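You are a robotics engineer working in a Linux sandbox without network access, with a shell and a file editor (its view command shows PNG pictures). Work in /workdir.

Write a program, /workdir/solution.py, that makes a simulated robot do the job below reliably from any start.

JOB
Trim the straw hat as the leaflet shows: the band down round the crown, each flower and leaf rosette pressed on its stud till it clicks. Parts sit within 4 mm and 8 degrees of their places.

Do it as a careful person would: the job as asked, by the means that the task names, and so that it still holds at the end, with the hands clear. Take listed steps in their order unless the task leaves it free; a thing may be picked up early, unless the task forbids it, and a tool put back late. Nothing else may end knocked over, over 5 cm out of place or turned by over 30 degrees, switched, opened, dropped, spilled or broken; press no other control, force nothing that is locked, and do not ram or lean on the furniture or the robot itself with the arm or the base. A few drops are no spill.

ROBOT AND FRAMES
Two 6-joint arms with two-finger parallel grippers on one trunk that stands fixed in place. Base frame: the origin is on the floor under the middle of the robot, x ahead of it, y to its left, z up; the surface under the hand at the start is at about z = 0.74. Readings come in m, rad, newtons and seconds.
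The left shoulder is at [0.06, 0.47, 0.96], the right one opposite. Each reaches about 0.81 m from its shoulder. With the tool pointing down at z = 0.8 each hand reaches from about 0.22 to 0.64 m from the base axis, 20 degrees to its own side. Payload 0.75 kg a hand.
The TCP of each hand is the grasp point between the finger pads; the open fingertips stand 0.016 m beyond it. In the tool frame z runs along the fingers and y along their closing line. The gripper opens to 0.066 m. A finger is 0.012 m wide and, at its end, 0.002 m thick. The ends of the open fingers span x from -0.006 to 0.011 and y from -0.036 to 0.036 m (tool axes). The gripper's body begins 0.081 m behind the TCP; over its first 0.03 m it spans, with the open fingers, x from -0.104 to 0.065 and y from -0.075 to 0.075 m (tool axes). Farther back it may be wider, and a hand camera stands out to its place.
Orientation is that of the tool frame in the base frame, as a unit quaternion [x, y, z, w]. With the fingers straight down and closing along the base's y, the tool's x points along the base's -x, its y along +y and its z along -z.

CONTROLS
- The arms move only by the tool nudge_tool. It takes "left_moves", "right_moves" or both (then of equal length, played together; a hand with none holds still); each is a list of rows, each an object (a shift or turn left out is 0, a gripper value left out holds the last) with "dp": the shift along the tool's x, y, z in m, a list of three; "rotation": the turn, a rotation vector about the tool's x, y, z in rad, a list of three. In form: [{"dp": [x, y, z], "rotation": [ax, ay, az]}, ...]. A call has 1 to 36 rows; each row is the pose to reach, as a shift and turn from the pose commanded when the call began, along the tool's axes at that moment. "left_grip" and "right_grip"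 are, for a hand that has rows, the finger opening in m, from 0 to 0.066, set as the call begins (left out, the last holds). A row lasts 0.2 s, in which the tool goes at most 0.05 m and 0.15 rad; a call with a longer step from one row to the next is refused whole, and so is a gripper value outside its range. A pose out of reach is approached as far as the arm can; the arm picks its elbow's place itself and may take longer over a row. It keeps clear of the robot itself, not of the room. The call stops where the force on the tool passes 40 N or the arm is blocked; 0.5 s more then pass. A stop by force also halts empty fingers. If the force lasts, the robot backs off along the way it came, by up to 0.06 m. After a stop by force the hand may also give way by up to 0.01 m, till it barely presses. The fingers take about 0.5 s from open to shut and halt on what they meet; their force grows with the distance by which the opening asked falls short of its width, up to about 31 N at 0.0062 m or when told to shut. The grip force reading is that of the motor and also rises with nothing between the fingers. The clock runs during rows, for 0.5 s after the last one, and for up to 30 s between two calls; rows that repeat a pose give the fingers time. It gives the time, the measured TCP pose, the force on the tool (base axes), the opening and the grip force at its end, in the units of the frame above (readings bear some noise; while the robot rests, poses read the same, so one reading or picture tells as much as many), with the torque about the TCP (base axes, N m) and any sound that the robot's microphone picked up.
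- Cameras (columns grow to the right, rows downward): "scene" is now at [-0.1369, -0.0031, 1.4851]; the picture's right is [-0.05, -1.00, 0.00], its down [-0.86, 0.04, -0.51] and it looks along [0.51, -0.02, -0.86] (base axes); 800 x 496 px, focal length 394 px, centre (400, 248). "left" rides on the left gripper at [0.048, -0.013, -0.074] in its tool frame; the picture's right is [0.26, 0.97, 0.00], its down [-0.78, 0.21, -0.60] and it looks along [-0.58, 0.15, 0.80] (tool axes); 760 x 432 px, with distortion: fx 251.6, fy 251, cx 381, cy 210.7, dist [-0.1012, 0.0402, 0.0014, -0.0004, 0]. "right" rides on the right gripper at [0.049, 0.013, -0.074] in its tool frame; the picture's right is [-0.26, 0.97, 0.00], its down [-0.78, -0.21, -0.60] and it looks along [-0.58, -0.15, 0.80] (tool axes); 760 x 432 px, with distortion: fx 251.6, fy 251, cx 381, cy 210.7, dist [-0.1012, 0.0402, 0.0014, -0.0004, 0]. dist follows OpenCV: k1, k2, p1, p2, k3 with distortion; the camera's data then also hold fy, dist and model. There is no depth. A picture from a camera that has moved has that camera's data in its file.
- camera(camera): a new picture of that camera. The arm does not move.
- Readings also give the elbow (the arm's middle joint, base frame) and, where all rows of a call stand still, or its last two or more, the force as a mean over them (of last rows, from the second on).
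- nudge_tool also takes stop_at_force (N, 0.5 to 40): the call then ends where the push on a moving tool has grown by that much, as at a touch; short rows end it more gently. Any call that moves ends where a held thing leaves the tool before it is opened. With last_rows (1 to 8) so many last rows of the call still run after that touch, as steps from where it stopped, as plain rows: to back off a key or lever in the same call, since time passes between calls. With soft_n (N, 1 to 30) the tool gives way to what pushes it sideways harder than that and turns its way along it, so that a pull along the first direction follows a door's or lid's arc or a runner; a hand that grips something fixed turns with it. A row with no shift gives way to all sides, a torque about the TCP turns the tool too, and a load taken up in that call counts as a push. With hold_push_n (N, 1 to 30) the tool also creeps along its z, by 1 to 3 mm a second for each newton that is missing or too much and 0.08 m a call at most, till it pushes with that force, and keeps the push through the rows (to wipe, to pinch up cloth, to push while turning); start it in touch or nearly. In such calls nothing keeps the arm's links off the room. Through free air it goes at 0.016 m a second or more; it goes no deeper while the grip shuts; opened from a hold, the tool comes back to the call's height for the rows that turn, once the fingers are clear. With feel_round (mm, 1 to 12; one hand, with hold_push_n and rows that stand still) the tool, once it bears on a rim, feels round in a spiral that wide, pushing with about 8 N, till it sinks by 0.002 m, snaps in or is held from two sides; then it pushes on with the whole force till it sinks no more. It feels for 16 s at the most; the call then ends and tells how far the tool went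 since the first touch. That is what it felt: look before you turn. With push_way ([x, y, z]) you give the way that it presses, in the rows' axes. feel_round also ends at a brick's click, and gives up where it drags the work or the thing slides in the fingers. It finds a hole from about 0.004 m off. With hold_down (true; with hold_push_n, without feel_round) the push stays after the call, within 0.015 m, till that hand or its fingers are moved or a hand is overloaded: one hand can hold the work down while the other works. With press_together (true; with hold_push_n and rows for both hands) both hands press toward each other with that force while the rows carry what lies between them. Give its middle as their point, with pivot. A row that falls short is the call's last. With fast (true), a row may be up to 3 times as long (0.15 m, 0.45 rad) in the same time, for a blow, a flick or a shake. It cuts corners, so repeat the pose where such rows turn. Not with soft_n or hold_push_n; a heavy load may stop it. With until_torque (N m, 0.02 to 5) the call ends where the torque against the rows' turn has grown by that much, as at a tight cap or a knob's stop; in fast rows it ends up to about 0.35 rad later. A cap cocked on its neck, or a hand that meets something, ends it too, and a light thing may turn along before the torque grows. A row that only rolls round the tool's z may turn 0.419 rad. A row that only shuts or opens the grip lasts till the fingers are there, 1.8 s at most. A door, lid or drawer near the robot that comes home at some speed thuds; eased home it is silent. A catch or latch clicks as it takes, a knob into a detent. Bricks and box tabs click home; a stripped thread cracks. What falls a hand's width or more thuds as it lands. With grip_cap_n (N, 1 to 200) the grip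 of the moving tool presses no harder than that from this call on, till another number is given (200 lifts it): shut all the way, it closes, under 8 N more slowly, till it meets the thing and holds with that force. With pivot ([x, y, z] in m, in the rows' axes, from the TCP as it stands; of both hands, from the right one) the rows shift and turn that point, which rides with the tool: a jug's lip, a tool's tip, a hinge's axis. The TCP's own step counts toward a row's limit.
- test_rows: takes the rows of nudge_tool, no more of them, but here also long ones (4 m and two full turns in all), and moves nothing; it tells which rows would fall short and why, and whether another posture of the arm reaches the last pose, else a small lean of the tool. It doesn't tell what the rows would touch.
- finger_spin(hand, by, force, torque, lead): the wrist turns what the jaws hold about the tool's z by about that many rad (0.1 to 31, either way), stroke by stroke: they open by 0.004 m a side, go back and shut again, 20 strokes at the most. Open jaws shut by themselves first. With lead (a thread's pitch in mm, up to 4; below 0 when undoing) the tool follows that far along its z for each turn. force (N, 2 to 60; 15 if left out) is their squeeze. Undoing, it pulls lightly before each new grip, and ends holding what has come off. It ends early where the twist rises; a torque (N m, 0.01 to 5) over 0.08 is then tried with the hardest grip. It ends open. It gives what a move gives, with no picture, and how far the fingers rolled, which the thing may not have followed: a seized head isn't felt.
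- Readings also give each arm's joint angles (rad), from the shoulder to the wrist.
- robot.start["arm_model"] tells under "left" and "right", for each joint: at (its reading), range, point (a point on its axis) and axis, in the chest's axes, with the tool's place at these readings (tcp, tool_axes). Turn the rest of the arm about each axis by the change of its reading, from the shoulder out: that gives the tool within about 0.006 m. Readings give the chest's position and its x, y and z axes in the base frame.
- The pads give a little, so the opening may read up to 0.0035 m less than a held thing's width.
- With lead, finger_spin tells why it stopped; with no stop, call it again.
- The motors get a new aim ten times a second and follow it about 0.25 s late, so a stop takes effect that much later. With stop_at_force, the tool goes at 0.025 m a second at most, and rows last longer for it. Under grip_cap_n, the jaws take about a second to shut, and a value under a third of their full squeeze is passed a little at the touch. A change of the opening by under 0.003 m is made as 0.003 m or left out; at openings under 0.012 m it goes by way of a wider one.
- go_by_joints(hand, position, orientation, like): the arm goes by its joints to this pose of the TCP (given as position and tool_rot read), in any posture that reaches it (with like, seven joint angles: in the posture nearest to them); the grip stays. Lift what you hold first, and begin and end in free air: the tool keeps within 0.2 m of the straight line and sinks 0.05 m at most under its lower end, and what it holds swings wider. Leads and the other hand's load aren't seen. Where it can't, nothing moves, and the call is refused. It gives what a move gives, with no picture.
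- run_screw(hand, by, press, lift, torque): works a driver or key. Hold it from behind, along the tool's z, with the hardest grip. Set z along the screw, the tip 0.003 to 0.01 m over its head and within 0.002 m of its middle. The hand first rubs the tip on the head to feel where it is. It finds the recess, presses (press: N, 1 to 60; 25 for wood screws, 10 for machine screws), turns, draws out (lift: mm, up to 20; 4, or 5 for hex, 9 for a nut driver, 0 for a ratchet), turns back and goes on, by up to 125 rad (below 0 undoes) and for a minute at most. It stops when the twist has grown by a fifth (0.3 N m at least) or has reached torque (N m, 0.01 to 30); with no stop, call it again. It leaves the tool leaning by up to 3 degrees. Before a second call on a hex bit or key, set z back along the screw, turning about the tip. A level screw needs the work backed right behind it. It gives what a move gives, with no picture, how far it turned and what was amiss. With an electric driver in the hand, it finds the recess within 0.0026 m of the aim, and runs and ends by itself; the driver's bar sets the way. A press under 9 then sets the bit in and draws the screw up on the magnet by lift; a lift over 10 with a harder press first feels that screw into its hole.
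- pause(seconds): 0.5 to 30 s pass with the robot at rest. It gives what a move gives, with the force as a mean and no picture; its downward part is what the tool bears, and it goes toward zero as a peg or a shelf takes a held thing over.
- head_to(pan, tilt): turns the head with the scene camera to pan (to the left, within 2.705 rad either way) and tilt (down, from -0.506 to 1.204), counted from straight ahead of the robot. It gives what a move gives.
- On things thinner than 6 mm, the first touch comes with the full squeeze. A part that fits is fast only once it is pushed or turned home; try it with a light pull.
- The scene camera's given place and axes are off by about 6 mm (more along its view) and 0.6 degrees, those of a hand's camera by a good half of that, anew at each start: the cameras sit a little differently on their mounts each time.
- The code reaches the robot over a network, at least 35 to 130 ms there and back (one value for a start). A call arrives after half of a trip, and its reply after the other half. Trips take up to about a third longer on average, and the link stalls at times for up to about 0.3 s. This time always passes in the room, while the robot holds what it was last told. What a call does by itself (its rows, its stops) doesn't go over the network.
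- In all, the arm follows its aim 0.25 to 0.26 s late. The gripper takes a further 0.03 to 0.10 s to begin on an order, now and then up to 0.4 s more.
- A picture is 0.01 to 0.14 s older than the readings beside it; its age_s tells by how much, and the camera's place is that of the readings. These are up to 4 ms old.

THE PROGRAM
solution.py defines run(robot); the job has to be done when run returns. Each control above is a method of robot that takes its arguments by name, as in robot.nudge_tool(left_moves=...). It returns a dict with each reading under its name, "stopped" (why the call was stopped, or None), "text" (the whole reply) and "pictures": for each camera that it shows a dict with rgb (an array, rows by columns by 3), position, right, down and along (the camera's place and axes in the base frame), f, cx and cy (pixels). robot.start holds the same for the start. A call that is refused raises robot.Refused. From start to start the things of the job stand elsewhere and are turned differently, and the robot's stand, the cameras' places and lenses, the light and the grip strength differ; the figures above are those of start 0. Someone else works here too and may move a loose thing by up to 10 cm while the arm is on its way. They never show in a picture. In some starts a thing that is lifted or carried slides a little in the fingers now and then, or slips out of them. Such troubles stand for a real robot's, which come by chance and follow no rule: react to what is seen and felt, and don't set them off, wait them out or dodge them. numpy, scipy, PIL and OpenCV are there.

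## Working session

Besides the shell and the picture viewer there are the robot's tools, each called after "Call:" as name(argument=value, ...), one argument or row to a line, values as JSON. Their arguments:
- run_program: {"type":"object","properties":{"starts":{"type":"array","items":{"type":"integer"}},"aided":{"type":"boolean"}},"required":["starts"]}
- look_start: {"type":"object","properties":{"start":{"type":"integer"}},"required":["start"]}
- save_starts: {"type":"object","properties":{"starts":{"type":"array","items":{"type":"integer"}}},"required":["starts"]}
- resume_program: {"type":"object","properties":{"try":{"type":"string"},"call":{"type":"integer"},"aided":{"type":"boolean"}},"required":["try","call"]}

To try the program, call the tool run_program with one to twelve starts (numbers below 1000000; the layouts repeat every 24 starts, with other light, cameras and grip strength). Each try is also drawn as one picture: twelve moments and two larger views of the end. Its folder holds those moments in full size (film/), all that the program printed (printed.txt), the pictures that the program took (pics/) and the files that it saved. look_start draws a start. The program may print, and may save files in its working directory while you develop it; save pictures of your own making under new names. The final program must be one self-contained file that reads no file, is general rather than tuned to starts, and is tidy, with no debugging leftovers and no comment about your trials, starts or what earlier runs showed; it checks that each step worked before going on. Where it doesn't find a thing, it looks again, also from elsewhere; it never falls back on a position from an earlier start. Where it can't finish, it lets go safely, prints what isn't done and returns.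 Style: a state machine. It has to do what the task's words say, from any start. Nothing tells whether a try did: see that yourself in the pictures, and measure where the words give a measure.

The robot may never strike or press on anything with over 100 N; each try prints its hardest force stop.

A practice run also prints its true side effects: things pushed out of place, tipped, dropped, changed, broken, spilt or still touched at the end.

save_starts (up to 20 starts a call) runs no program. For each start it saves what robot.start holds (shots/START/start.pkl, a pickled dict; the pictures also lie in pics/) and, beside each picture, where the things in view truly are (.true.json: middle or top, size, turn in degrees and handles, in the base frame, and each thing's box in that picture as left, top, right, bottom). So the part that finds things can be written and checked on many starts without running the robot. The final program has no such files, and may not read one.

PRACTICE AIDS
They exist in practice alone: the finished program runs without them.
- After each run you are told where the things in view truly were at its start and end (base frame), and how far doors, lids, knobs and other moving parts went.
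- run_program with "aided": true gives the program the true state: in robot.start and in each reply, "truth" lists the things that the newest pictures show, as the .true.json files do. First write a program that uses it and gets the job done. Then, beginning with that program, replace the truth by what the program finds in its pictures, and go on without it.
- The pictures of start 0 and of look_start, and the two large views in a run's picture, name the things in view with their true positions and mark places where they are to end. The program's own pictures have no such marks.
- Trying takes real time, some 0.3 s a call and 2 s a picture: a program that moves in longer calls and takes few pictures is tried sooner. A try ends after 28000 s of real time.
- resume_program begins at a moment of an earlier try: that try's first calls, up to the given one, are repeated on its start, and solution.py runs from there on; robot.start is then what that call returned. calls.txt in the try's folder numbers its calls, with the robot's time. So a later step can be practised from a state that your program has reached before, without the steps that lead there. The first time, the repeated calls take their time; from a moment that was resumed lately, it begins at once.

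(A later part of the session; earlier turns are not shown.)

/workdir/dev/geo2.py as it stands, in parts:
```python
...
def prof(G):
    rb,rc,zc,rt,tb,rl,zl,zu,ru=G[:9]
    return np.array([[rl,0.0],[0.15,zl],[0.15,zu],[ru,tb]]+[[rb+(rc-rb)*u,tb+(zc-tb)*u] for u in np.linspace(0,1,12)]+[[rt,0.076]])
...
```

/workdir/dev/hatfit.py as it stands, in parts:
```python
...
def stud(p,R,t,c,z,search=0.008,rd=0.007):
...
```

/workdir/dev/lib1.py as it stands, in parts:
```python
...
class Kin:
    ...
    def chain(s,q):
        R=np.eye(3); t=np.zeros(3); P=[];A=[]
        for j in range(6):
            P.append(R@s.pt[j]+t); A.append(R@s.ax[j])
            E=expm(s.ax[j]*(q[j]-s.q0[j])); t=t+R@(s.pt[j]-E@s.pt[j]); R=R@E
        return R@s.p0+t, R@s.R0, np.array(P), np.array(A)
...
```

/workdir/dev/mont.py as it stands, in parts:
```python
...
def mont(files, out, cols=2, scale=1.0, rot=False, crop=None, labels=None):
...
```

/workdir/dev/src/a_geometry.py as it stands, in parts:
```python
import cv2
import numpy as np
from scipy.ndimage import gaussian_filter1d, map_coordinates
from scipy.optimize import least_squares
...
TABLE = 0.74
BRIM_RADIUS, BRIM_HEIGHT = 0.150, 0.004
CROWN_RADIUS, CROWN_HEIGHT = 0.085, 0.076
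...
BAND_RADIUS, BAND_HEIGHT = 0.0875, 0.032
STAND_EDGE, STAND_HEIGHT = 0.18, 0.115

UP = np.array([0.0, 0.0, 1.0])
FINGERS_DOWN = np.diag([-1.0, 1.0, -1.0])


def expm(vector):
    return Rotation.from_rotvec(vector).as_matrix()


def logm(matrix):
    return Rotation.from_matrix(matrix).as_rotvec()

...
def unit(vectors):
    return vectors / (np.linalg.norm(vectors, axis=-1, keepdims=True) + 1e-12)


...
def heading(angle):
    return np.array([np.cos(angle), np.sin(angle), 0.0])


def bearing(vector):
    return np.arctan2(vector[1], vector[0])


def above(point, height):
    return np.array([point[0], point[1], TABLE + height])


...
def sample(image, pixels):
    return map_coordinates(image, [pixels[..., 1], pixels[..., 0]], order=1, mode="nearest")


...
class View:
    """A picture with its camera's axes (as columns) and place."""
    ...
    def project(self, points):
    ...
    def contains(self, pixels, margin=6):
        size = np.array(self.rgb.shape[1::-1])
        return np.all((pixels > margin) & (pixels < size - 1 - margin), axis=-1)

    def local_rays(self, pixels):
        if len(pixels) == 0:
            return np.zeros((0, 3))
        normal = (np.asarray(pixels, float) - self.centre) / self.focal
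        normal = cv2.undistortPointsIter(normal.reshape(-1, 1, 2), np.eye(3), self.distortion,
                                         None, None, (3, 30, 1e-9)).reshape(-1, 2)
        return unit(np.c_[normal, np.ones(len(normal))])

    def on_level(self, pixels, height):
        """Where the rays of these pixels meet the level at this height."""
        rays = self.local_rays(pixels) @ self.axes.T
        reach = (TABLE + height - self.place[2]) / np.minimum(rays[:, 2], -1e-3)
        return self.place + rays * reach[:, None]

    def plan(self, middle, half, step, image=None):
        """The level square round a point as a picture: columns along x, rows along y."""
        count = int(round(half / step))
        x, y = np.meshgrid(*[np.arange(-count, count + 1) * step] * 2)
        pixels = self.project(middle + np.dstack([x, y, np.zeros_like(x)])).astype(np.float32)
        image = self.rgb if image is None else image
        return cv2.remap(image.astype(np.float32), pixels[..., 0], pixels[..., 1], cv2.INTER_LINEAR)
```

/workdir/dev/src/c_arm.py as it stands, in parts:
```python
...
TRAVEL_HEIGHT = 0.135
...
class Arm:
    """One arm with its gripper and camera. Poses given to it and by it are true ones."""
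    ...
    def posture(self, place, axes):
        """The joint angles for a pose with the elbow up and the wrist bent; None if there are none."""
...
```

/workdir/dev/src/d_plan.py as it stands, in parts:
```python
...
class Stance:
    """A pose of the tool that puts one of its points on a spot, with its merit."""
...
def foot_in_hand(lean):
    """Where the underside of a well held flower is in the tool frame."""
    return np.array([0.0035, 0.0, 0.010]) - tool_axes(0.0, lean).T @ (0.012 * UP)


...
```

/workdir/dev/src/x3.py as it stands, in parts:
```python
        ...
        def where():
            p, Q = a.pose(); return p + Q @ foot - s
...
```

View /tmp/a.png

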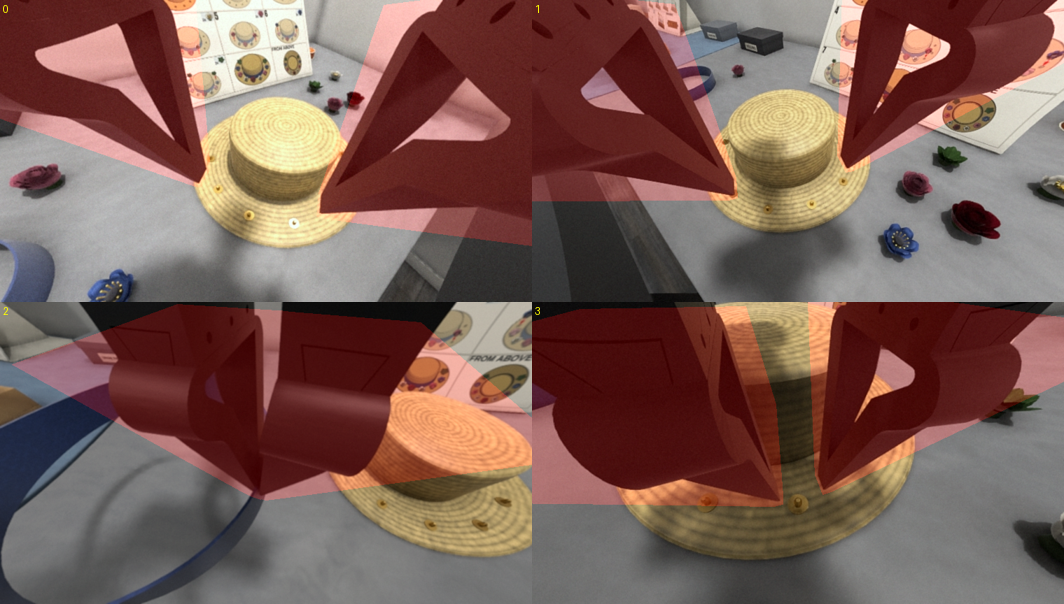

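```bash
cd /workdir/dev; python - <<'E'
import re
p='src/a_geometry.py'; s=open(p).read()
s=s.replace('''import cv2
import numpy as np
''','''"""Trims a straw hat: the band goes down round the crown, then each flower onto its stud.

The hand cameras find everything. The hat's known shape serves to correct the arms' models, and
a state machine (Job) works through the leaflet's steps and checks each of them.
"""
from collections import Counter, namedtuple

import cv2
import numpy as np
''')
s=s.replace('''STAND_EDGE, STAND_HEIGHT = 0.18, 0.115
''','''STAND_EDGE, STAND_HEIGHT = 0.18, 0.115
LEAFLET_WIDTH, LEAFLET_HEIGHT, LEAFLET_SLANT = 0.42, 0.265, 0.5

# The kinds of flower in the leaflet's order, with their studs counted from the middle one.
Kind = namedtuple("Kind", "name width height middle studs")
RED = Kind("red rose", 0.046, 0.036, 0.021, (0,))
WHITE = Kind("white blossom", 0.039, 0.022, 0.014, (-1, 1))
PINK = Kind("pink rose", 0.040, 0.032, 0.019, (-2, 2))
BLUE = Kind("blue anemone", 0.039, 0.022, 0.014, (-3, 3))
LEAF = Kind("leaf rosette", 0.043, 0.024, 0.013, (-4, 4))
KIND_ON = {stud: kind for kind in (RED, WHITE, PINK, BLUE, LEAF) for stud in kind.studs}
''')
s=s.replace('''    def local_rays(self''','''    def shows(self, pixels, margin=2):
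        """Whether these pixels lie in the picture and clear of the fingers."""
        inside = self.contains(pixels, margin)
        spots = np.where(inside[..., None], pixels, 0).astype(int)
        return inside & ~self.picture["fingers"][spots[..., 1], spots[..., 0]]

    def tints(self, blur=1.2):
        """How much redder and how much bluer than green each pixel is, as logarithms."""
        level = np.log(cv2.GaussianBlur(self.rgb.astype(np.float32), (0, 0), blur) + 3)
        return level[..., 0] - level[..., 1], level[..., 2] - level[..., 1]

    def local_rays(self''')
open(p,'w').write(s)
E
cat > src/b2_things.py <<'E'


# ---------------------------------------------------------------- the things on the table

def finger_mask(mount, gap):
    """Where the fingers cover the picture of a view in the tool frame."""
    mask = np.zeros(mount.rgb.shape[:2], np.uint8)
    for side in (-1, 1):
        points = [[x, side * (gap / 2 + out), 0.017 - back] for back in np.linspace(0, 0.075, 16)
                  for x in (-0.003 - 0.38 * back, 0.010 + 0.21 * back) for out in (-0.001, 0.004 + 0.55 * back)]
        cv2.fillConvexPoly(mask, cv2.convexHull(mount.project(points).astype(np.int32)), 1)
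    return mask > 0


Flower = namedtuple("Flower", "kind spot doubt")


def find_flowers(view, hat):
    """The flowers that a view shows whole, each with the spot that it stands on."""
    red, blue = view.tints()
    pale = (blue < -0.055) & (blue > -0.36) & (np.abs(red - 0.06) < 0.08)
    masks = {PINK: (red > 0.35) & (blue > -0.2), LEAF: (red < -0.15) & (blue < -0.25),
             BLUE: blue - red > 0.33, WHITE: pale}
    flowers = []
    for kind, mask in masks.items():
        mask = cv2.morphologyEx(mask.astype(np.uint8), cv2.MORPH_OPEN, np.ones((3, 3)))
        mask = cv2.morphologyEx(mask, cv2.MORPH_CLOSE, np.ones((5, 5)))
        for contour in cv2.findContours(mask, cv2.RETR_EXTERNAL, cv2.CHAIN_APPROX_NONE)[0]:
            if len(contour) < 40 or view.shows(contour[:, 0]).mean() < 0.9:
                continue
            hull = cv2.convexHull(contour)
            inside = cv2.fillConvexPoly(np.zeros_like(mask), hull, 1) > 0
            colour = view.rgb[inside & (mask > 0)].mean(0)
            if mask[inside].mean() < 0.45 or (kind is WHITE and blue[inside].min() > -0.4):
                continue
            flower = measure_flower(view, hat, RED if colour[0] > 2.7 * colour[1] else kind, hull[:, 0])
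            if flower is not None:
                flowers.append(flower)
    return flowers


def measure_flower(view, hat, kind, outline):
    """The flower that has this outline in a view; None if its size or shape is wrong."""
    rays = view.local_rays(outline) @ view.axes.T
    sight = unit(rays.mean(0))
    side = unit(np.cross(view.axes[:, 1], sight))
    frame = np.c_[side, np.cross(sight, side)]
    shape = cv2.moments((1000 * rays @ frame / (rays @ sight)[:, None]).astype(np.float32))
    if shape["m00"] < 100 or sight[2] > -0.4:
        return None
    sight = unit(sight + frame @ [shape["m10"], shape["m01"]] / shape["m00"] / 1000)
    for floor, radius in ((CROWN_HEIGHT, CROWN_RADIUS - 0.01), (BRIM_HEIGHT, BRIM_RADIUS), (0.0, np.inf)):
        distance = (TABLE + floor + kind.middle - view.place[2]) / sight[2]
        spot = above(view.place + distance * sight, floor)
        if np.linalg.norm(spot[:2] - hat[:2]) < radius:
            break
    spread = np.linalg.eigvalsh([[shape["mu20"], shape["mu11"]], [shape["mu11"], shape["mu02"]]])
    narrow, wide = 4 * np.sqrt(np.abs(spread) / shape["m00"]) / 1000 * distance / kind.width
    measure_flower.log.append((kind.name, spot, narrow, wide, distance, sight[2]))
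    if narrow < 0.5 or not 0.72 < wide < 1.3:
        return None
    return Flower(kind, spot, distance / -sight[2])
measure_flower.log = []


def band_wall(middles, tilts):
    """Points over the wall of bands with these middles and tilts (rotation vectors)."""
    wall = np.array([radius * heading(angle) + height * UP for angle in np.arange(36) * np.pi / 18
                     for radius in (BAND_RADIUS - 0.001, BAND_RADIUS + 0.001)
                     for height in np.array([-0.48, 0.0, 0.48]) * BAND_HEIGHT])
    return middles[:, None] + wall @ expm(tilts).transpose(0, 2, 1)


def behind_crown(view, hat, points):
    """Whether the crown stands between the camera and these points."""
    start, way = points[..., :2] - hat[:2], view.place[:2] - points[..., :2]
    top = (TABLE + CROWN_HEIGHT - points[..., 2]) / (view.place[2] - points[..., 2])
    nearest = np.clip(-np.sum(start * way, -1) / (np.sum(way * way, -1) + 1e-12), 0, np.maximum(top, 0))
    return (top > 0) & (np.linalg.norm(start + way * nearest[..., None], axis=-1) < CROWN_RADIUS - 0.001)


def fit_band(views, hat, pose, spread):
    """Fits the band, near a pose (middle, tilt about x and y), to the blue in the views.

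    Gives the pose and the share of its visible wall that is blue.
    """
    blues = [np.clip((blue - red - 0.04) / 0.06, -1, 1) for red, blue in (view.tints(0.8) for view in views)]
    pose, spread = np.array(pose, float), np.array(spread, float)
    chance = np.random.default_rng(0)
    for _ in range(12):
        poses = pose + spread * chance.standard_normal((300, 5))
        points = band_wall(poses[:, :3], np.c_[poses[:, 3:], np.zeros(len(poses))])
        score, count = np.zeros(len(poses)), np.zeros(len(poses))
        for view, blue in zip(views, blues):
            pixels = view.project(points)
            visible = view.shows(pixels) & ~behind_crown(view, hat, points)
            score += np.sum(sample(blue, pixels) * visible, 1)
            count += visible.sum(1)
        best = np.argsort(score - 0.5 * count)[-30:]
        pose, spread = poses[best].mean(0), 0.3 * spread + 0.7 * poses[best].std(0)
    return pose, 0.5 + 0.5 * score[best].sum() / max(count[best].sum(), 1500)
E
cat > load.py <<'E'
import sys,pickle,time,glob; sys.path.insert(0,'/workdir/dev')
from mont import mont
import os
for f in sorted(glob.glob('/workdir/dev/src/[a-f]*.py')): exec(compile(open(f).read(),f,'exec'))
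np.set_printoptions(precision=2,suppress=True,linewidth=200)
NAMES={'red hat rose':RED,'pink hat rose':PINK,'white blossom':WHITE,'blue anemone':BLUE,'leaf rosette':LEAF}
def view_of(e):
    p=dict(e['picture']); p['rgb']=p['rgb'].astype(np.float32)
    if 'fingers' not in p: p['fingers']=finger_mask(View(p,*e['mount']),e['gap'])
    return View(p,e['axes'],e['place'])
def hat_of(T):
    t=[t for t in T if t['name']=='straw hat'][0]; return np.r_[t['centre'][:2],np.radians(t['yaw']-90)]
E
cat > m.py <<'E'
from load import *
from collections import defaultdict
E=defaultdict(list); S=defaultdict(list)
for d in sorted(glob.glob('/workdir/runs/017*')):
    L=pickle.load(open(d+'/log.pkl','rb')); T0=[e for e in L if e['tag']=='scene'][0]['truth']; hat=hat_of(T0)
    for i,e in enumerate(L):
        if e['tag'] not in('hover','band','cal') or i in (0,1,5,6,7): continue
        v=view_of(e); measure_flower.log.clear(); F=find_flowers(v,hat); T=[t for t in e['truth']+T0 if t['name'] in NAMES]
        for f in F:
            t=min(T,key=lambda t:np.linalg.norm(np.array(t['centre'][:2])-f.spot[:2])); err=f.spot[:2]-t['centre'][:2]
            if np.linalg.norm(err)>0.02 or NAMES[t['name']] is not f.kind: print('FALSE',d[-7:],i,f.kind.name,f.spot,t['name'],err*1000); continue
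            w=unit(f.spot[:2]-v.place[:2]); tan=np.linalg.norm(f.spot[:2]-v.place[:2])/(v.place[2]-0.755)
            hv=e['tag']=='hover' and np.linalg.norm(np.array(t['centre'])-e['target']['centre'])<0.005
            m=[m for m in measure_flower.log if m[1] is f.spot][0]
            E[f.kind.name,hv].append([err@w*1000,(w[0]*err[1]-w[1]*err[0])*1000,tan,m[2],m[3]])
        for t in [t for t in e['truth'] if t['name'] in NAMES]:
            c=np.array(t['centre']); px=v.project(c+0.025*np.array([heading(a) for a in range(7)]))
            if v.shows(px).all() and unit(c-v.place)[2]<-0.45 and not behind_crown(v,hat,c) and not any(np.linalg.norm(f.spot[:2]-c[:2])<0.02 for f in F):
                print('MISS',d[-7:],i,t['name'],v.project(c).round(),[np.array(m[2:]) for m in measure_flower.log if np.linalg.norm(m[1][:2]-c[:2])<0.03])
for k in sorted(E): x=np.array(E[k]); print(k,len(x),'mean',x.mean(0),'sd',x.std(0),'min',x.min(0)[3:],'max',x.max(0)[3:])
E
python m.py
```

```text
('blue anemone', False) 12 mean [4.71 0.27 1.46 0.68 0.93] sd [2.39 1.48 0.5  0.11 0.05] min [0.52 0.84] max [0.91 1.01]
('blue anemone', np.True_) 14 mean [3.49 0.32 0.77 0.83 1.02] sd [1.13 1.59 0.04 0.02 0.01] min [0.8  1.01] max [0.86 1.03]
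('leaf rosette', False) 17 mean [3.86 0.28 1.63 0.72 0.88] sd [1.54 2.08 0.42 0.03 0.07] min [0.65 0.78] max [0.8 1. ]
('leaf rosette', np.True_) 16 mean [3.69 0.45 0.78 0.82 1.01] sd [1.97 1.64 0.05 0.01 0.01] min [0.79 0.99] max [0.84 1.02]
('pink rose', False) 15 mean [2.42 0.59 1.37 0.76 0.95] sd [1.37 1.61 0.47 0.06 0.04] min [0.67 0.88] max [0.88 1.02]
('pink rose', np.True_) 15 mean [2.03 1.1  0.76 0.84 1.01] sd [0.94 1.24 0.04 0.01 0.01] min [0.83 0.99] max [0.87 1.03]
('red rose', np.False_) 6 mean [ 1.23 -0.94  1.37  0.76  0.96] sd [1.82 1.35 0.44 0.05 0.04] min [0.7  0.91] max [0.85 1.01]
('red rose', np.True_) 8 mean [1.51 0.3  0.76 0.84 1.02] sd [1.08 1.84 0.05 0.01 0.01] min [0.83 1.  ] max [0.85 1.03]
('white blossom', False) 25 mean [4.63 0.22 1.48 0.68 0.91] sd [1.97 1.44 0.36 0.08 0.05] min [0.54 0.8 ] max [0.87 0.98]
('white blossom', np.True_) 15 mean [3.09 0.38 0.78 0.83 1.01] sd [1.13 1.42 0.04 0.02 0.01] min [0.8  0.99] max [0.88 1.03]
```

```bash
cd /workdir/dev; sed -i 's/0.036, 0.021, (0,)/0.036, 0.0225, (0,)/; s/0.022, 0.014, (-1, 1)/0.022, 0.0175, (-1, 1)/; s/0.032, 0.019, (-2/0.032, 0.021, (-2/; s/0.022, 0.014, (-3, 3)/0.022, 0.018, (-3, 3)/; s/0.024, 0.013, (-4/0.024, 0.017, (-4/' src/a_geometry.py
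cat > m.py <<'E'
from load import *
for d in sorted(glob.glob('/workdir/runs/017*')):
    L=pickle.load(open(d+'/log.pkl','rb')); T0=[e for e in L if e['tag']=='scene'][0]['truth']; hat=hat_of(T0)
    for e in L:
        if e['tag']!='band': continue
        c=np.array(e['target']['centre']); v=view_of(e); t=time.time()
        p,q=fit_band([v],hat,np.r_[c+[0.01,-0.012,0],0,0],[0.015,0.015,0.0003,0.003,0.003]); t=time.time()-t
        p2,q2=fit_band([v],hat,np.r_[c+[0.01,-0.012,0.005],0,0],[0.015,0.015,0.01,0.08,0.08])
        print(d[-7:],(p[:3]-c)*1000,'%.2f'%q,'| 5dof',(p2[:3]-c)*1000,np.degrees(p2[3:]),'%.2f  %.1fs'%(q2,t))
L=pickle.load(open('/workdir/runs/015_start9/log.pkl','rb'))
for e in L:
    if e['tag'].startswith('band'):
        t=[t for t in e['truth'] if 'band' in t['name']][0]; c=np.array(t['centre']); v=view_of(e); hat=hat_of(L[-1]['truth'])
        for sp in ([0.008,0.008,0.004,0.05,0.05],):
            p,q=fit_band([v],hat,np.r_[c+[0.006,-0.005,0.003],0,0],sp); print(e['tag'],t['tilt'],(p[:3]-c)*1000,np.degrees(p[3:]),'%.2f'%q)
E
python m.py
```

```text
start10 [-0.95  0.52  0.55] 0.97 | 5dof [-1.02  0.5   0.53] [-0.25 -0.69] 0.97  0.1s
start10 [-0.48  0.78  0.5 ] 0.98 | 5dof [-1.08  1.93 -1.26] [-0.39  1.78] 0.97  0.1s
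start11 [ 1.8  -0.19  0.75] 0.98 | 5dof [ 1.71 -0.19  0.72] [ 0.15 -0.06] 0.98  0.1s
start11 [ 0.45  0.65 -0.4 ] 0.98 | 5dof [ 0.39  0.62 -0.61] [-0.54  0.51] 0.98  0.1s
start12 [ 2.07 -0.3   0.74] 0.98 | 5dof [ 1.91 -0.29  0.84] [ 0.31 -0.36] 0.97  0.1s
start12 [ 0.74 -0.08 -0.32] 0.98 | 5dof [ 0.75  0.43 -0.58] [-1.07  0.26] 0.98  0.1s
start13 [-1.43 -0.69 -0.01] 0.98 | 5dof [-1.47 -0.72 -0.14] [ 0.27 -0.09] 0.97  0.1s
start13 [-2.66  0.57 -0.18] 0.99 | 5dof [-2.81  0.55 -0.63] [-0.14  0.7 ] 0.98  0.1s
_start2 [ 2.82 -1.23  0.06] 0.96 | 5dof [ 2.78 -1.32 -0.19] [-0.08 -0.01] 0.96  0.1s
_start2 [ 1.92 -1.26 -0.41] 0.96 | 5dof [ 1.86 -1.24 -0.61] [-0.31  0.06] 0.96  0.1s
start20 [-0.41  0.2   0.51] 0.98 | 5dof [-0.38  0.18  0.39] [ 0.33 -0.1 ] 0.98  0.1s
start20 [-1.57  0.21 -0.72] 0.98 | 5dof [-1.73  0.27 -1.22] [-0.68  0.79] 0.98  0.1s
start21 [-0.92 -0.51  0.65] 0.96 | 5dof [-0.93 -0.52  0.58] [-0.06 -0.13] 0.96  0.1s
start21 [-1.73  0.05  0.34] 0.97 | 5dof [-1.73  0.1   0.11] [-0.17  0.23] 0.97  0.1s
_start9 [-1.28 -1.45  0.93] 0.97 | 5dof [-1.28 -1.45  0.96] [ 0.12 -0.08] 0.97  0.1s
_start9 [-2.47 -1.28 -0.35] 0.99 | 5dof [-2.62 -1.31 -0.65] [-0.09  0.84] 0.99  0.1s
band hover 0 [-0.35 -0.38 -0.24] [0.79 0.2 ] 0.99
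band grip 0 [-1.04  1.3  -3.91] [2.6  0.74] 1.00
band up 0 [ 0.06  0.94 -1.9 ] [8.45 1.29] 1.00
band over 2 [ 3.47 -2.89 -2.57] [-4.95 -5.88] 0.92
band lower 2 [-0.36 -1.84 -2.48] [-4.56  7.19] 0.80
band lower2 2 [-0.13 -1.85 -2.12] [-2.27  3.25] 0.80
band free 0 [  7.37 -18.86   2.97] [1.89 1.11] 0.50
```

```bash
cd /workdir/dev; python - <<'E'
p='src/b2_things.py'; s=open(p).read()
a=s.index('def band_wall'); b=s.index('def behind_crown')
s=s[:a]+'''def band_wall(poses):
    """Sections through the wall of bands in these poses (middle, tilt about x and y)."""
    wall = np.array([radius * heading(angle) + height * UP for angle in np.arange(36) * np.pi / 18
                     for radius in (BAND_RADIUS - 0.001, BAND_RADIUS + 0.001)
                     for height in np.array([-0.48, 0.0, 0.48]) * BAND_HEIGHT])
    turns = expm(np.c_[poses[:, 3:], np.zeros(len(poses))])
    return (poses[:, None, :3] + wall @ turns.transpose(0, 2, 1)).reshape(len(poses), 36, 6, 3)


'''+s[b:]
a=s.index('def fit_band')
s=s[:a]+'''def band_match(view, blue, hat, points):
    """For each band: the sum of blue on its wall and beside it, and how many points are seen."""
    pixels, free = view.project(points), ~behind_crown(view, hat, points)
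    middles = pixels.mean(2, keepdims=True)
    across = unit(np.roll(middles, 1, 1) - np.roll(middles, -1, 1))[..., ::-1] * [1, -1]
    extent = np.sum((pixels - middles) * across, -1)
    beside = middles + across * np.stack([extent.min(2) - 4, extent.max(2) + 4], 2)[..., None]
    seen, seen_beside = view.shows(pixels) & free, view.shows(beside) & free.all(2, keepdims=True)
    return np.array([np.sum(sample(blue, pixels) * seen, (1, 2)),
                     np.sum(sample(blue, beside) * seen_beside, (1, 2)), seen.sum((1, 2))])


def fit_band(views, hat, pose, spread):
    """Fits the band, near a pose (middle, tilt about x and y), to the blue in the views.

    Gives the pose, or None where too little of it is blue.
    """
    blues = [np.clip((blue - red - 0.04) / 0.1, 0, 1) for red, blue in (view.tints(0.8) for view in views)]
    pose, spread = np.array(pose, float), np.array(spread, float)
    chance = np.random.default_rng(0)
    for _ in range(16):
        poses = pose + spread * chance.standard_normal((300, 5))
        points = band_wall(poses)
        on, beside, seen = sum(band_match(view, blue, hat, points) for view, blue in zip(views, blues))
        best = np.argsort(on - 0.7 * seen - 1.5 * beside)[-30:]
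        pose, spread = poses[best].mean(0), 0.3 * spread + 0.7 * poses[best].std(0)
    fit_band.quality = on[best].mean() / max(seen[best].mean(), 1), beside[best].mean() / max(seen[best].mean(), 1), seen[best].mean()
    return pose if np.mean((on - 3 * beside)[best]) > 0.5 * max(seen[best].mean(), 60) else None
'''
open(p,'w').write(s)
E
cat > m.py <<'E'
from load import *
def f(p,c): return ('None' if p is None else f"{(p[:3]-c)*1000} {np.degrees(p[3:])}")+f" q{np.array(fit_band.quality)}"
for d in sorted(glob.glob('/workdir/runs/017*'))[:4]:
    L=pickle.load(open(d+'/log.pkl','rb')); T0=[e for e in L if e['tag']=='scene'][0]['truth']; hat=hat_of(T0)
    for e in L:
        if e['tag']!='band': continue
        c=np.array(e['target']['centre']); v=view_of(e); t=time.time()
        print(d[-7:],f(fit_band([v],hat,np.r_[c+[0.01,-0.012,0.005],0,0],[0.015,0.015,0.01,0.08,0.08]),c))
L=pickle.load(open('/workdir/runs/015_start9/log.pkl','rb'))
for e in L:
    if e['tag'].startswith('band'):
        t=[t for t in e['truth'] if 'band' in t['name']][0]; c=np.array(t['centre']); v=view_of(e); hat=hat_of(L[-1]['truth'])
        for o in ([0.006,-0.005,0.003],[-0.006,0.005,0.003]):
            print(e['tag'],t['tilt'],f(fit_band([v],hat,np.r_[c+o,0,0],[0.008,0.008,0.004,0.05,0.05]),c))
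E
python m.py
```

```text
start10 [0.06 1.02 0.88] [0.06 0.09] q[  0.9   0.  140. ]
start10 [-0.01  0.61  0.8 ] [0.25 0.11] q[  0.91   0.   145.  ]
start11 [ 1.47 -0.1   0.72] [ 0.22 -0.42] q[  0.91   0.   163.  ]
start11 [ 0.38  0.32 -0.51] [-0.33  0.28] q[  0.91   0.   173.03]
start12 [ 1.99 -0.25  0.59] [ 0.15 -0.41] q[  0.9   0.  161. ]
start12 [ 0.78 -0.03 -0.49] [-0.45  0.37] q[  0.93   0.   162.  ]
start13 [-1.36 -0.77 -0.32] [0.11 0.14] q[  0.91   0.   174.  ]
start13 [-2.53  0.42 -0.15] [0.2  0.31] q[  0.94   0.   171.  ]
band hover 0 [ 0.03 -0.4  -0.55] [ 0.57 -0.65] q[  0.91   0.02 118.  ]
band hover 0 [ 0.02 -0.4  -0.55] [ 0.57 -0.65] q[  0.91   0.02 118.  ]
band grip 0 [-1.15  0.6  -1.84] [1.03 0.39] q[ 0.98  0.06 61.9 ]
band grip 0 [-1.28  0.6  -1.57] [0.81 0.23] q[ 0.98  0.06 61.03]
band up 0 [-1.13  0.74  2.32] [ 2.95 -1.1 ] q[ 0.93  0.11 56.03]
band up 0 [-2.16  1.47  3.84] [4.98 0.52] q[ 0.92  0.11 50.07]
band over 2 [ 4.18 -2.21 -1.12] [ 1.31 -0.93] q[ 0.82  0.05 68.67]
band over 2 [ 2.91 -1.6   4.34] [-3.56 -5.95] q[ 0.88  0.07 55.  ]
band lower 2 None q[ 0.96  0.   19.  ]
band lower 2 None q[ 0.91  0.   25.97]
band lower2 2 None q[ 0.94  0.   21.13]
band lower2 2 None q[ 0.94  0.   22.  ]
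band free 0 None q[0. 0. 0.]
band free 0 None q[0. 0. 0.]
```

```bash
cd /workdir/dev; python - <<'E'
p='src/b2_things.py'; s=open(p).read()
a=s.index('def fit_band')
s=s[:a]+'''def blueness(view):
    red, blue = view.tints(0.8)
    return np.clip((blue - red - 0.04) / 0.1, 0, 1)


def fit_band(views, hat, pose, ways):
    """Fits the band's pose (middle, tilt about x and y) to the blue in the views.

    The rows of ways are the likely changes of the given pose. Gives None without a good fit.
    """
    blues = [blueness(view) for view in views]
    mean, spread = np.zeros(len(ways)), np.ones(len(ways))
    chance = np.random.default_rng(0)
    for _ in range(16):
        changes = mean + spread * chance.standard_normal((300, len(ways)))
        points = band_wall(pose + changes @ ways)
        on, beside, seen = sum(band_match(view, blue, hat, points) for view, blue in zip(views, blues))
        best = np.argsort(on - 0.7 * seen - 1.5 * beside - 0.3 * np.sum(changes ** 2, 1))[-30:]
        mean, spread = changes[best].mean(0), 0.3 * spread + 0.7 * changes[best].std(0)
    fit_band.quality = on[best].mean() / max(seen[best].mean(), 1), beside[best].mean() / max(seen[best].mean(), 1), seen[best].mean()
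    return pose + mean @ ways if np.mean((on - 2 * beside)[best]) > 0.5 * max(seen[best].mean(), 50) else None


def held_band_ways(inward):
    """How a band that is held by its wall may swing, droop, roll and sink."""
    along = np.cross(UP, inward)
    return np.array([0.1 * np.r_[BAND_RADIUS * along, 0, 0], 0.06 * np.r_[-BAND_RADIUS * UP, along[:2]],
                     0.015 * np.r_[0, 0, 0, inward[:2]], [0, 0, 0.0015, 0, 0]])
'''
open(p,'w').write(s)
E
cat > m.py <<'E'
from load import *
def f(p,c): return ('None' if p is None else f"{(p[:3]-c)*1000} {np.degrees(p[3:])}")+f" q{np.array(fit_band.quality)}"
L=pickle.load(open('/workdir/runs/015_start9/log.pkl','rb'))
for e in L:
    if e['tag'] in ('band grip','band up','band over'):
        t=[t for t in e['truth'] if 'band' in t['name']][0]; c=np.array(t['centre']); v=view_of(e); hat=hat_of(L[-1]['truth'])
        g=e['p']+e['R']@[0.0035,0.0875,0.0165+0.004]
        print(e['tag'],t['tilt'],(g-c)*1000,f(fit_band([v],hat,np.r_[g,0,0],held_band_ways(unit(e['R'][:,1]*[1,1,0]))),c))
L=pickle.load(open('/workdir/runs/017_start20/log.pkl','rb')); e=[e for e in L if e['tag']=='scene'][0]; v=View(e['picture']); print(v.on_level(np.array([[585,159],[690,340]]),0))
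for s,px in ((21,[[1370-800,627-496],[1481-800,820-496]]),(12,[[538,163],[622,305]]),(2,[[556,172],[645,318]]),(11,[[1365-800,652-496],[1465-800,833-496]])):
    L=pickle.load(open(f'/workdir/runs/017_start{s}/log.pkl','rb')); e=[e for e in L if e['tag']=='scene'][0]; v=View(e['picture']); print(s,v.on_level(np.array(px),0).ravel(), [t['centre'] for t in e['truth'] if 'reel' in t['name'] or 'stock' in t['name']],min(t['centre'][1] for t in e['truth'] if t['name'] in NAMES))
E
python m.py
```

```text
band grip 0 [-8.12  0.06 -0.01] [-1.   -0.73  0.2 ] [0.1  0.12] q[ 0.96  0.05 59.  ]
band up 0 [-8.59  0.77 -0.02] [-1.05 -0.07  3.67] [ 2.3  -1.14] q[ 0.92  0.11 56.  ]
band over 2 [6.37 3.47 7.55] [ 1.16 -0.66 11.4 ] [-1.74 -1.79] q[ 0.81  0.08 51.27]
[[ 0.85 -0.67  0.74]
 [ 0.22 -0.65  0.74]]
21 [ 0.97 -0.64  0.74  0.27 -0.63  0.74] [] -0.511
12 [ 0.96 -0.7   0.74  0.26 -0.67  0.74] [] -0.434
2 [ 0.85 -0.66  0.74  0.25 -0.66  0.74] [[0.728, -0.458, 0.753], [0.728, 0.402, 0.769]] -0.417
11 [ 0.89 -0.66  0.74  0.21 -0.63  0.74] [] -0.425
```

```bash
cd /workdir/dev; cat > m.py <<'E'
from load import *
L=pickle.load(open('/workdir/runs/015_start9/log.pkl','rb')); ims=[]
for e in L:
    if e['tag'] in ('band up','band over'):
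        t=[t for t in e['truth'] if 'band' in t['name']][0]; print(t); c=np.array(t['centre']); v=view_of(e); hat=hat_of(L[-1]['truth'])
        g=e['p']+e['R']@[0.0035,0.0875,0.0165+0.004]; w=unit(e['R'][:,1]*[1,1,0]); print(np.degrees(e['R'][2]))
        p=fit_band([v],hat,np.r_[g,0,0],held_band_ways(w))
        im=(v.rgb*1.5).clip(0,255).astype(np.uint8).copy(); im[e['picture']['rgb'][...,0]<0]=0; im[v.picture['fingers']]//=2
        for pose,col in ((p,(255,0,0)),(np.r_[c,np.radians(t['tilt'])*np.cross(UP,w)[:2]],(0,255,0))):
            for q in v.project(band_wall(pose[None])[0][:,[0,2,3,5]]).reshape(-1,2): cv2.circle(im,tuple(q.astype(int)),1,col,-1)
        ims+= [im,np.dstack([blueness(v)*255]*3)]
mont(ims,'/tmp/a.png',2,1,True)
E
python m.py
```

```text
{'name': 'blue hat band', 'centre': [0.326, 0.264, 0.875], 'size': [0.177, 0.177, 0.032], 'yaw': -106.0, 'tilt': 0, 'foot_top_z': [0.858, 0.892]}
[ -0.04  -0.06 -57.3 ]
{'name': 'blue hat band', 'centre': [0.465, -0.051, 0.848], 'size': [0.177, 0.177, 0.032], 'yaw': 119.0, 'tilt': 2, 'foot_top_z': [0.829, 0.867]}
[  0.    -0.15 -57.3 ]
```

View /tmp/a.png

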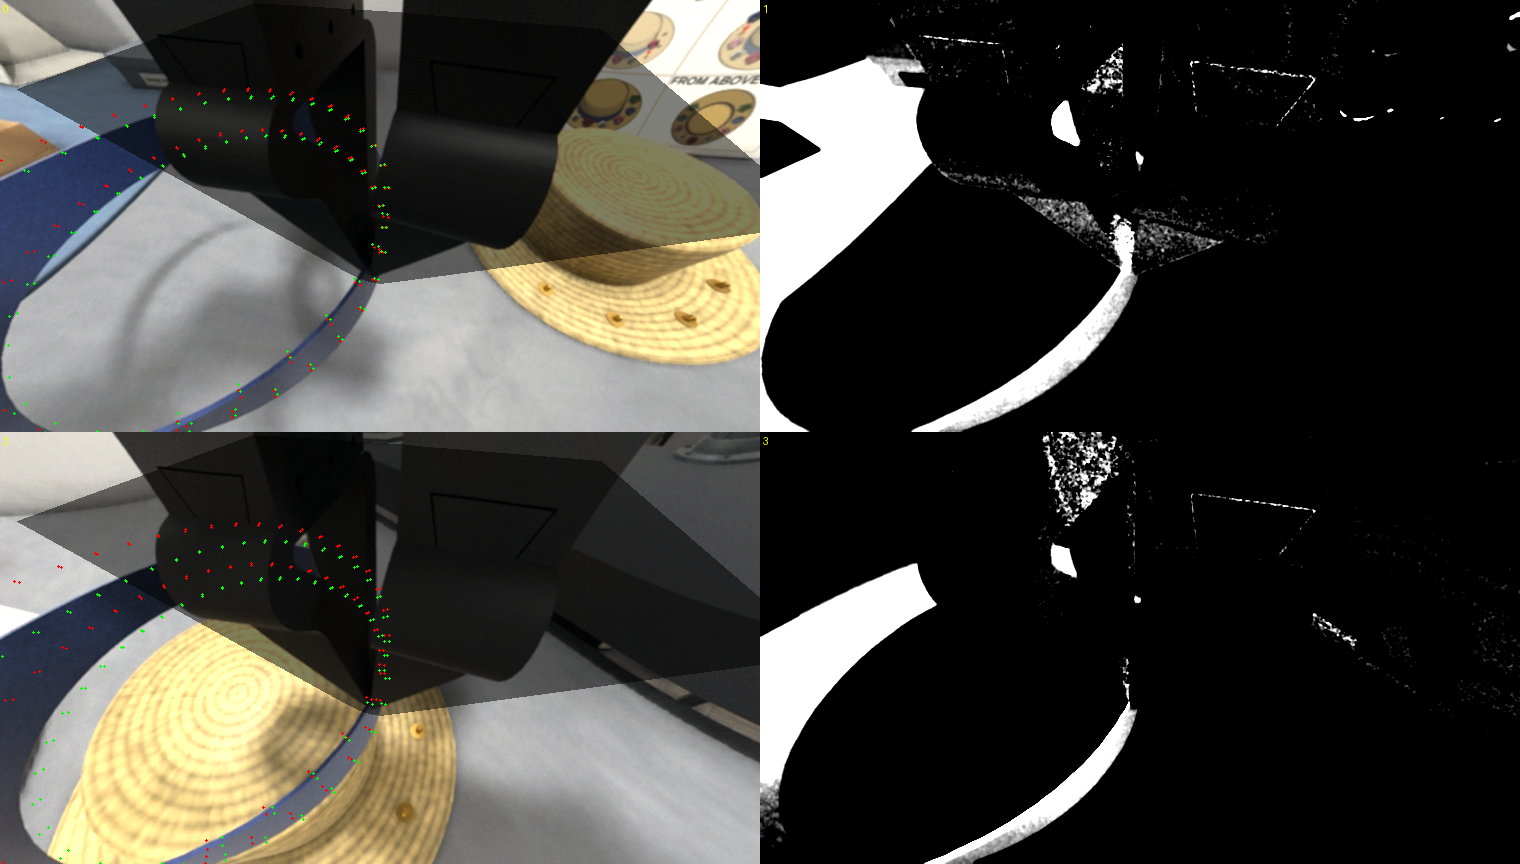

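```bash
cd /workdir/dev; cat > m.py <<'E'
from load import *
import json
def truth(s):
    T=[]
    for f in glob.glob(f'/workdir/shots/{s}/pics/*.true.json'):
        x=json.load(open(f)); x=x if isinstance(x,list) else x['things']
        T+=[t for t in x if not any(u['name']==t['name'] and u['centre']==t['centre'] for u in T)]
    return T
for s in range(24):
    T=truth(s); F=np.array([t['centre'] for t in T if t['name'] in NAMES]); st=pickle.load(open(f'/workdir/shots/{s}/start.pkl','rb')); v=View(st['pictures']['scene'])
    g=np.log(v.plan(np.array([0.5,-0.62,TABLE]),0.16,0.002).mean(2)+10); prof=np.median(g,1); d=prof[:-8]-prof[8:]; y=-0.78+0.002*(np.argmax(d)+4)
    print(s,len(F),'ymin %.3f xmin %.3f xmax %.3f'%(F[:,1].min(),F[:,0].min(),F[:,0].max()),'wall %.3f'%y,end=' | ' if s%2==0 else '\n')
class R: start=pickle.load(open('/workdir/shots/20/start.pkl','rb'))
a=Arm(R,'left'); c=np.array([0.695,0.204,0.74]); print(a.chain.shoulder,a.chain.hand_length,np.degrees(a.chain.limits).T)
for lean in (0.42,0.55,0.7,0.85):
    st=Stance(a,foot_in_hand(lean),c,bearing(c-a.chain.shoulder),lean)
    for p in (st.place,above(st.place,TRAVEL_HEIGHT)):
        q=a.posture(p,st.axes); print(lean,np.linalg.norm(p-a.chain.hand_length*st.axes[:,2]-a.chain.shoulder),None if q is None else np.degrees(q))
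E
python m.py
```

```text
0 9 ymin -0.417 xmin 0.277 xmax 0.646 wall -0.638 | 1 9 ymin -0.431 xmin 0.374 xmax 0.695 wall -0.650
2 9 ymin -0.417 xmin 0.257 xmax 0.543 wall -0.664 | 3 9 ymin -0.493 xmin 0.306 xmax 0.594 wall -0.640
4 9 ymin -0.443 xmin 0.382 xmax 0.676 wall -0.650 | 5 9 ymin -0.537 xmin 0.317 xmax 0.653 wall -0.748
6 9 ymin -0.467 xmin 0.376 xmax 0.646 wall -0.644 | 7 9 ymin -0.410 xmin 0.310 xmax 0.698 wall -0.636
8 9 ymin -0.429 xmin 0.297 xmax 0.648 wall -0.650 | 9 9 ymin -0.528 xmin 0.225 xmax 0.516 wall -0.700
10 9 ymin -0.401 xmin 0.251 xmax 0.584 wall -0.654 | 11 9 ymin -0.425 xmin 0.250 xmax 0.668 wall -0.646
12 9 ymin -0.434 xmin 0.361 xmax 0.659 wall -0.690 | 13 9 ymin -0.493 xmin 0.256 xmax 0.672 wall -0.662
14 8 ymin -0.529 xmin 0.285 xmax 0.647 wall -0.642 | 15 9 ymin -0.444 xmin 0.298 xmax 0.655 wall -0.650
16 9 ymin -0.520 xmin 0.321 xmax 0.624 wall -0.640 | 17 9 ymin -0.476 xmin 0.307 xmax 0.612 wall -0.652
18 9 ymin -0.490 xmin 0.360 xmax 0.678 wall -0.654 | 19 9 ymin -0.436 xmin 0.253 xmax 0.612 wall -0.644
20 9 ymin -0.468 xmin 0.283 xmax 0.577 wall -0.666 | 21 9 ymin -0.511 xmin 0.325 xmax 0.695 wall -0.652
22 9 ymin -0.492 xmin 0.317 xmax 0.634 wall -0.658 | 23 9 ymin -0.509 xmin 0.250 xmax 0.627 wall -0.656
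[0.06 0.47 0.96] 0.19973725946118975 [[-175. -104.    2. -175. -105. -175.]
 [ 175.   70.  178.  175.  126.  175.]]
0.42 0.6062796385552883 None
0.42 0.6139018674227787 None
0.55 0.5824148324680772 None
0.55 0.5880273094465792 [22.72 56.63 39.06  0.   52.85 -0.05]
0.7 0.5578132146948315 [22.72 60.68 57.15  0.   22.11 -0.05]
0.7 0.5601236509760134 [22.72 49.63 56.02  0.   34.3  -0.05]
0.85 0.5373244635452579 None
0.85 0.5352322291113497 [22.72 46.08 67.1   0.   18.17 -0.05]
```

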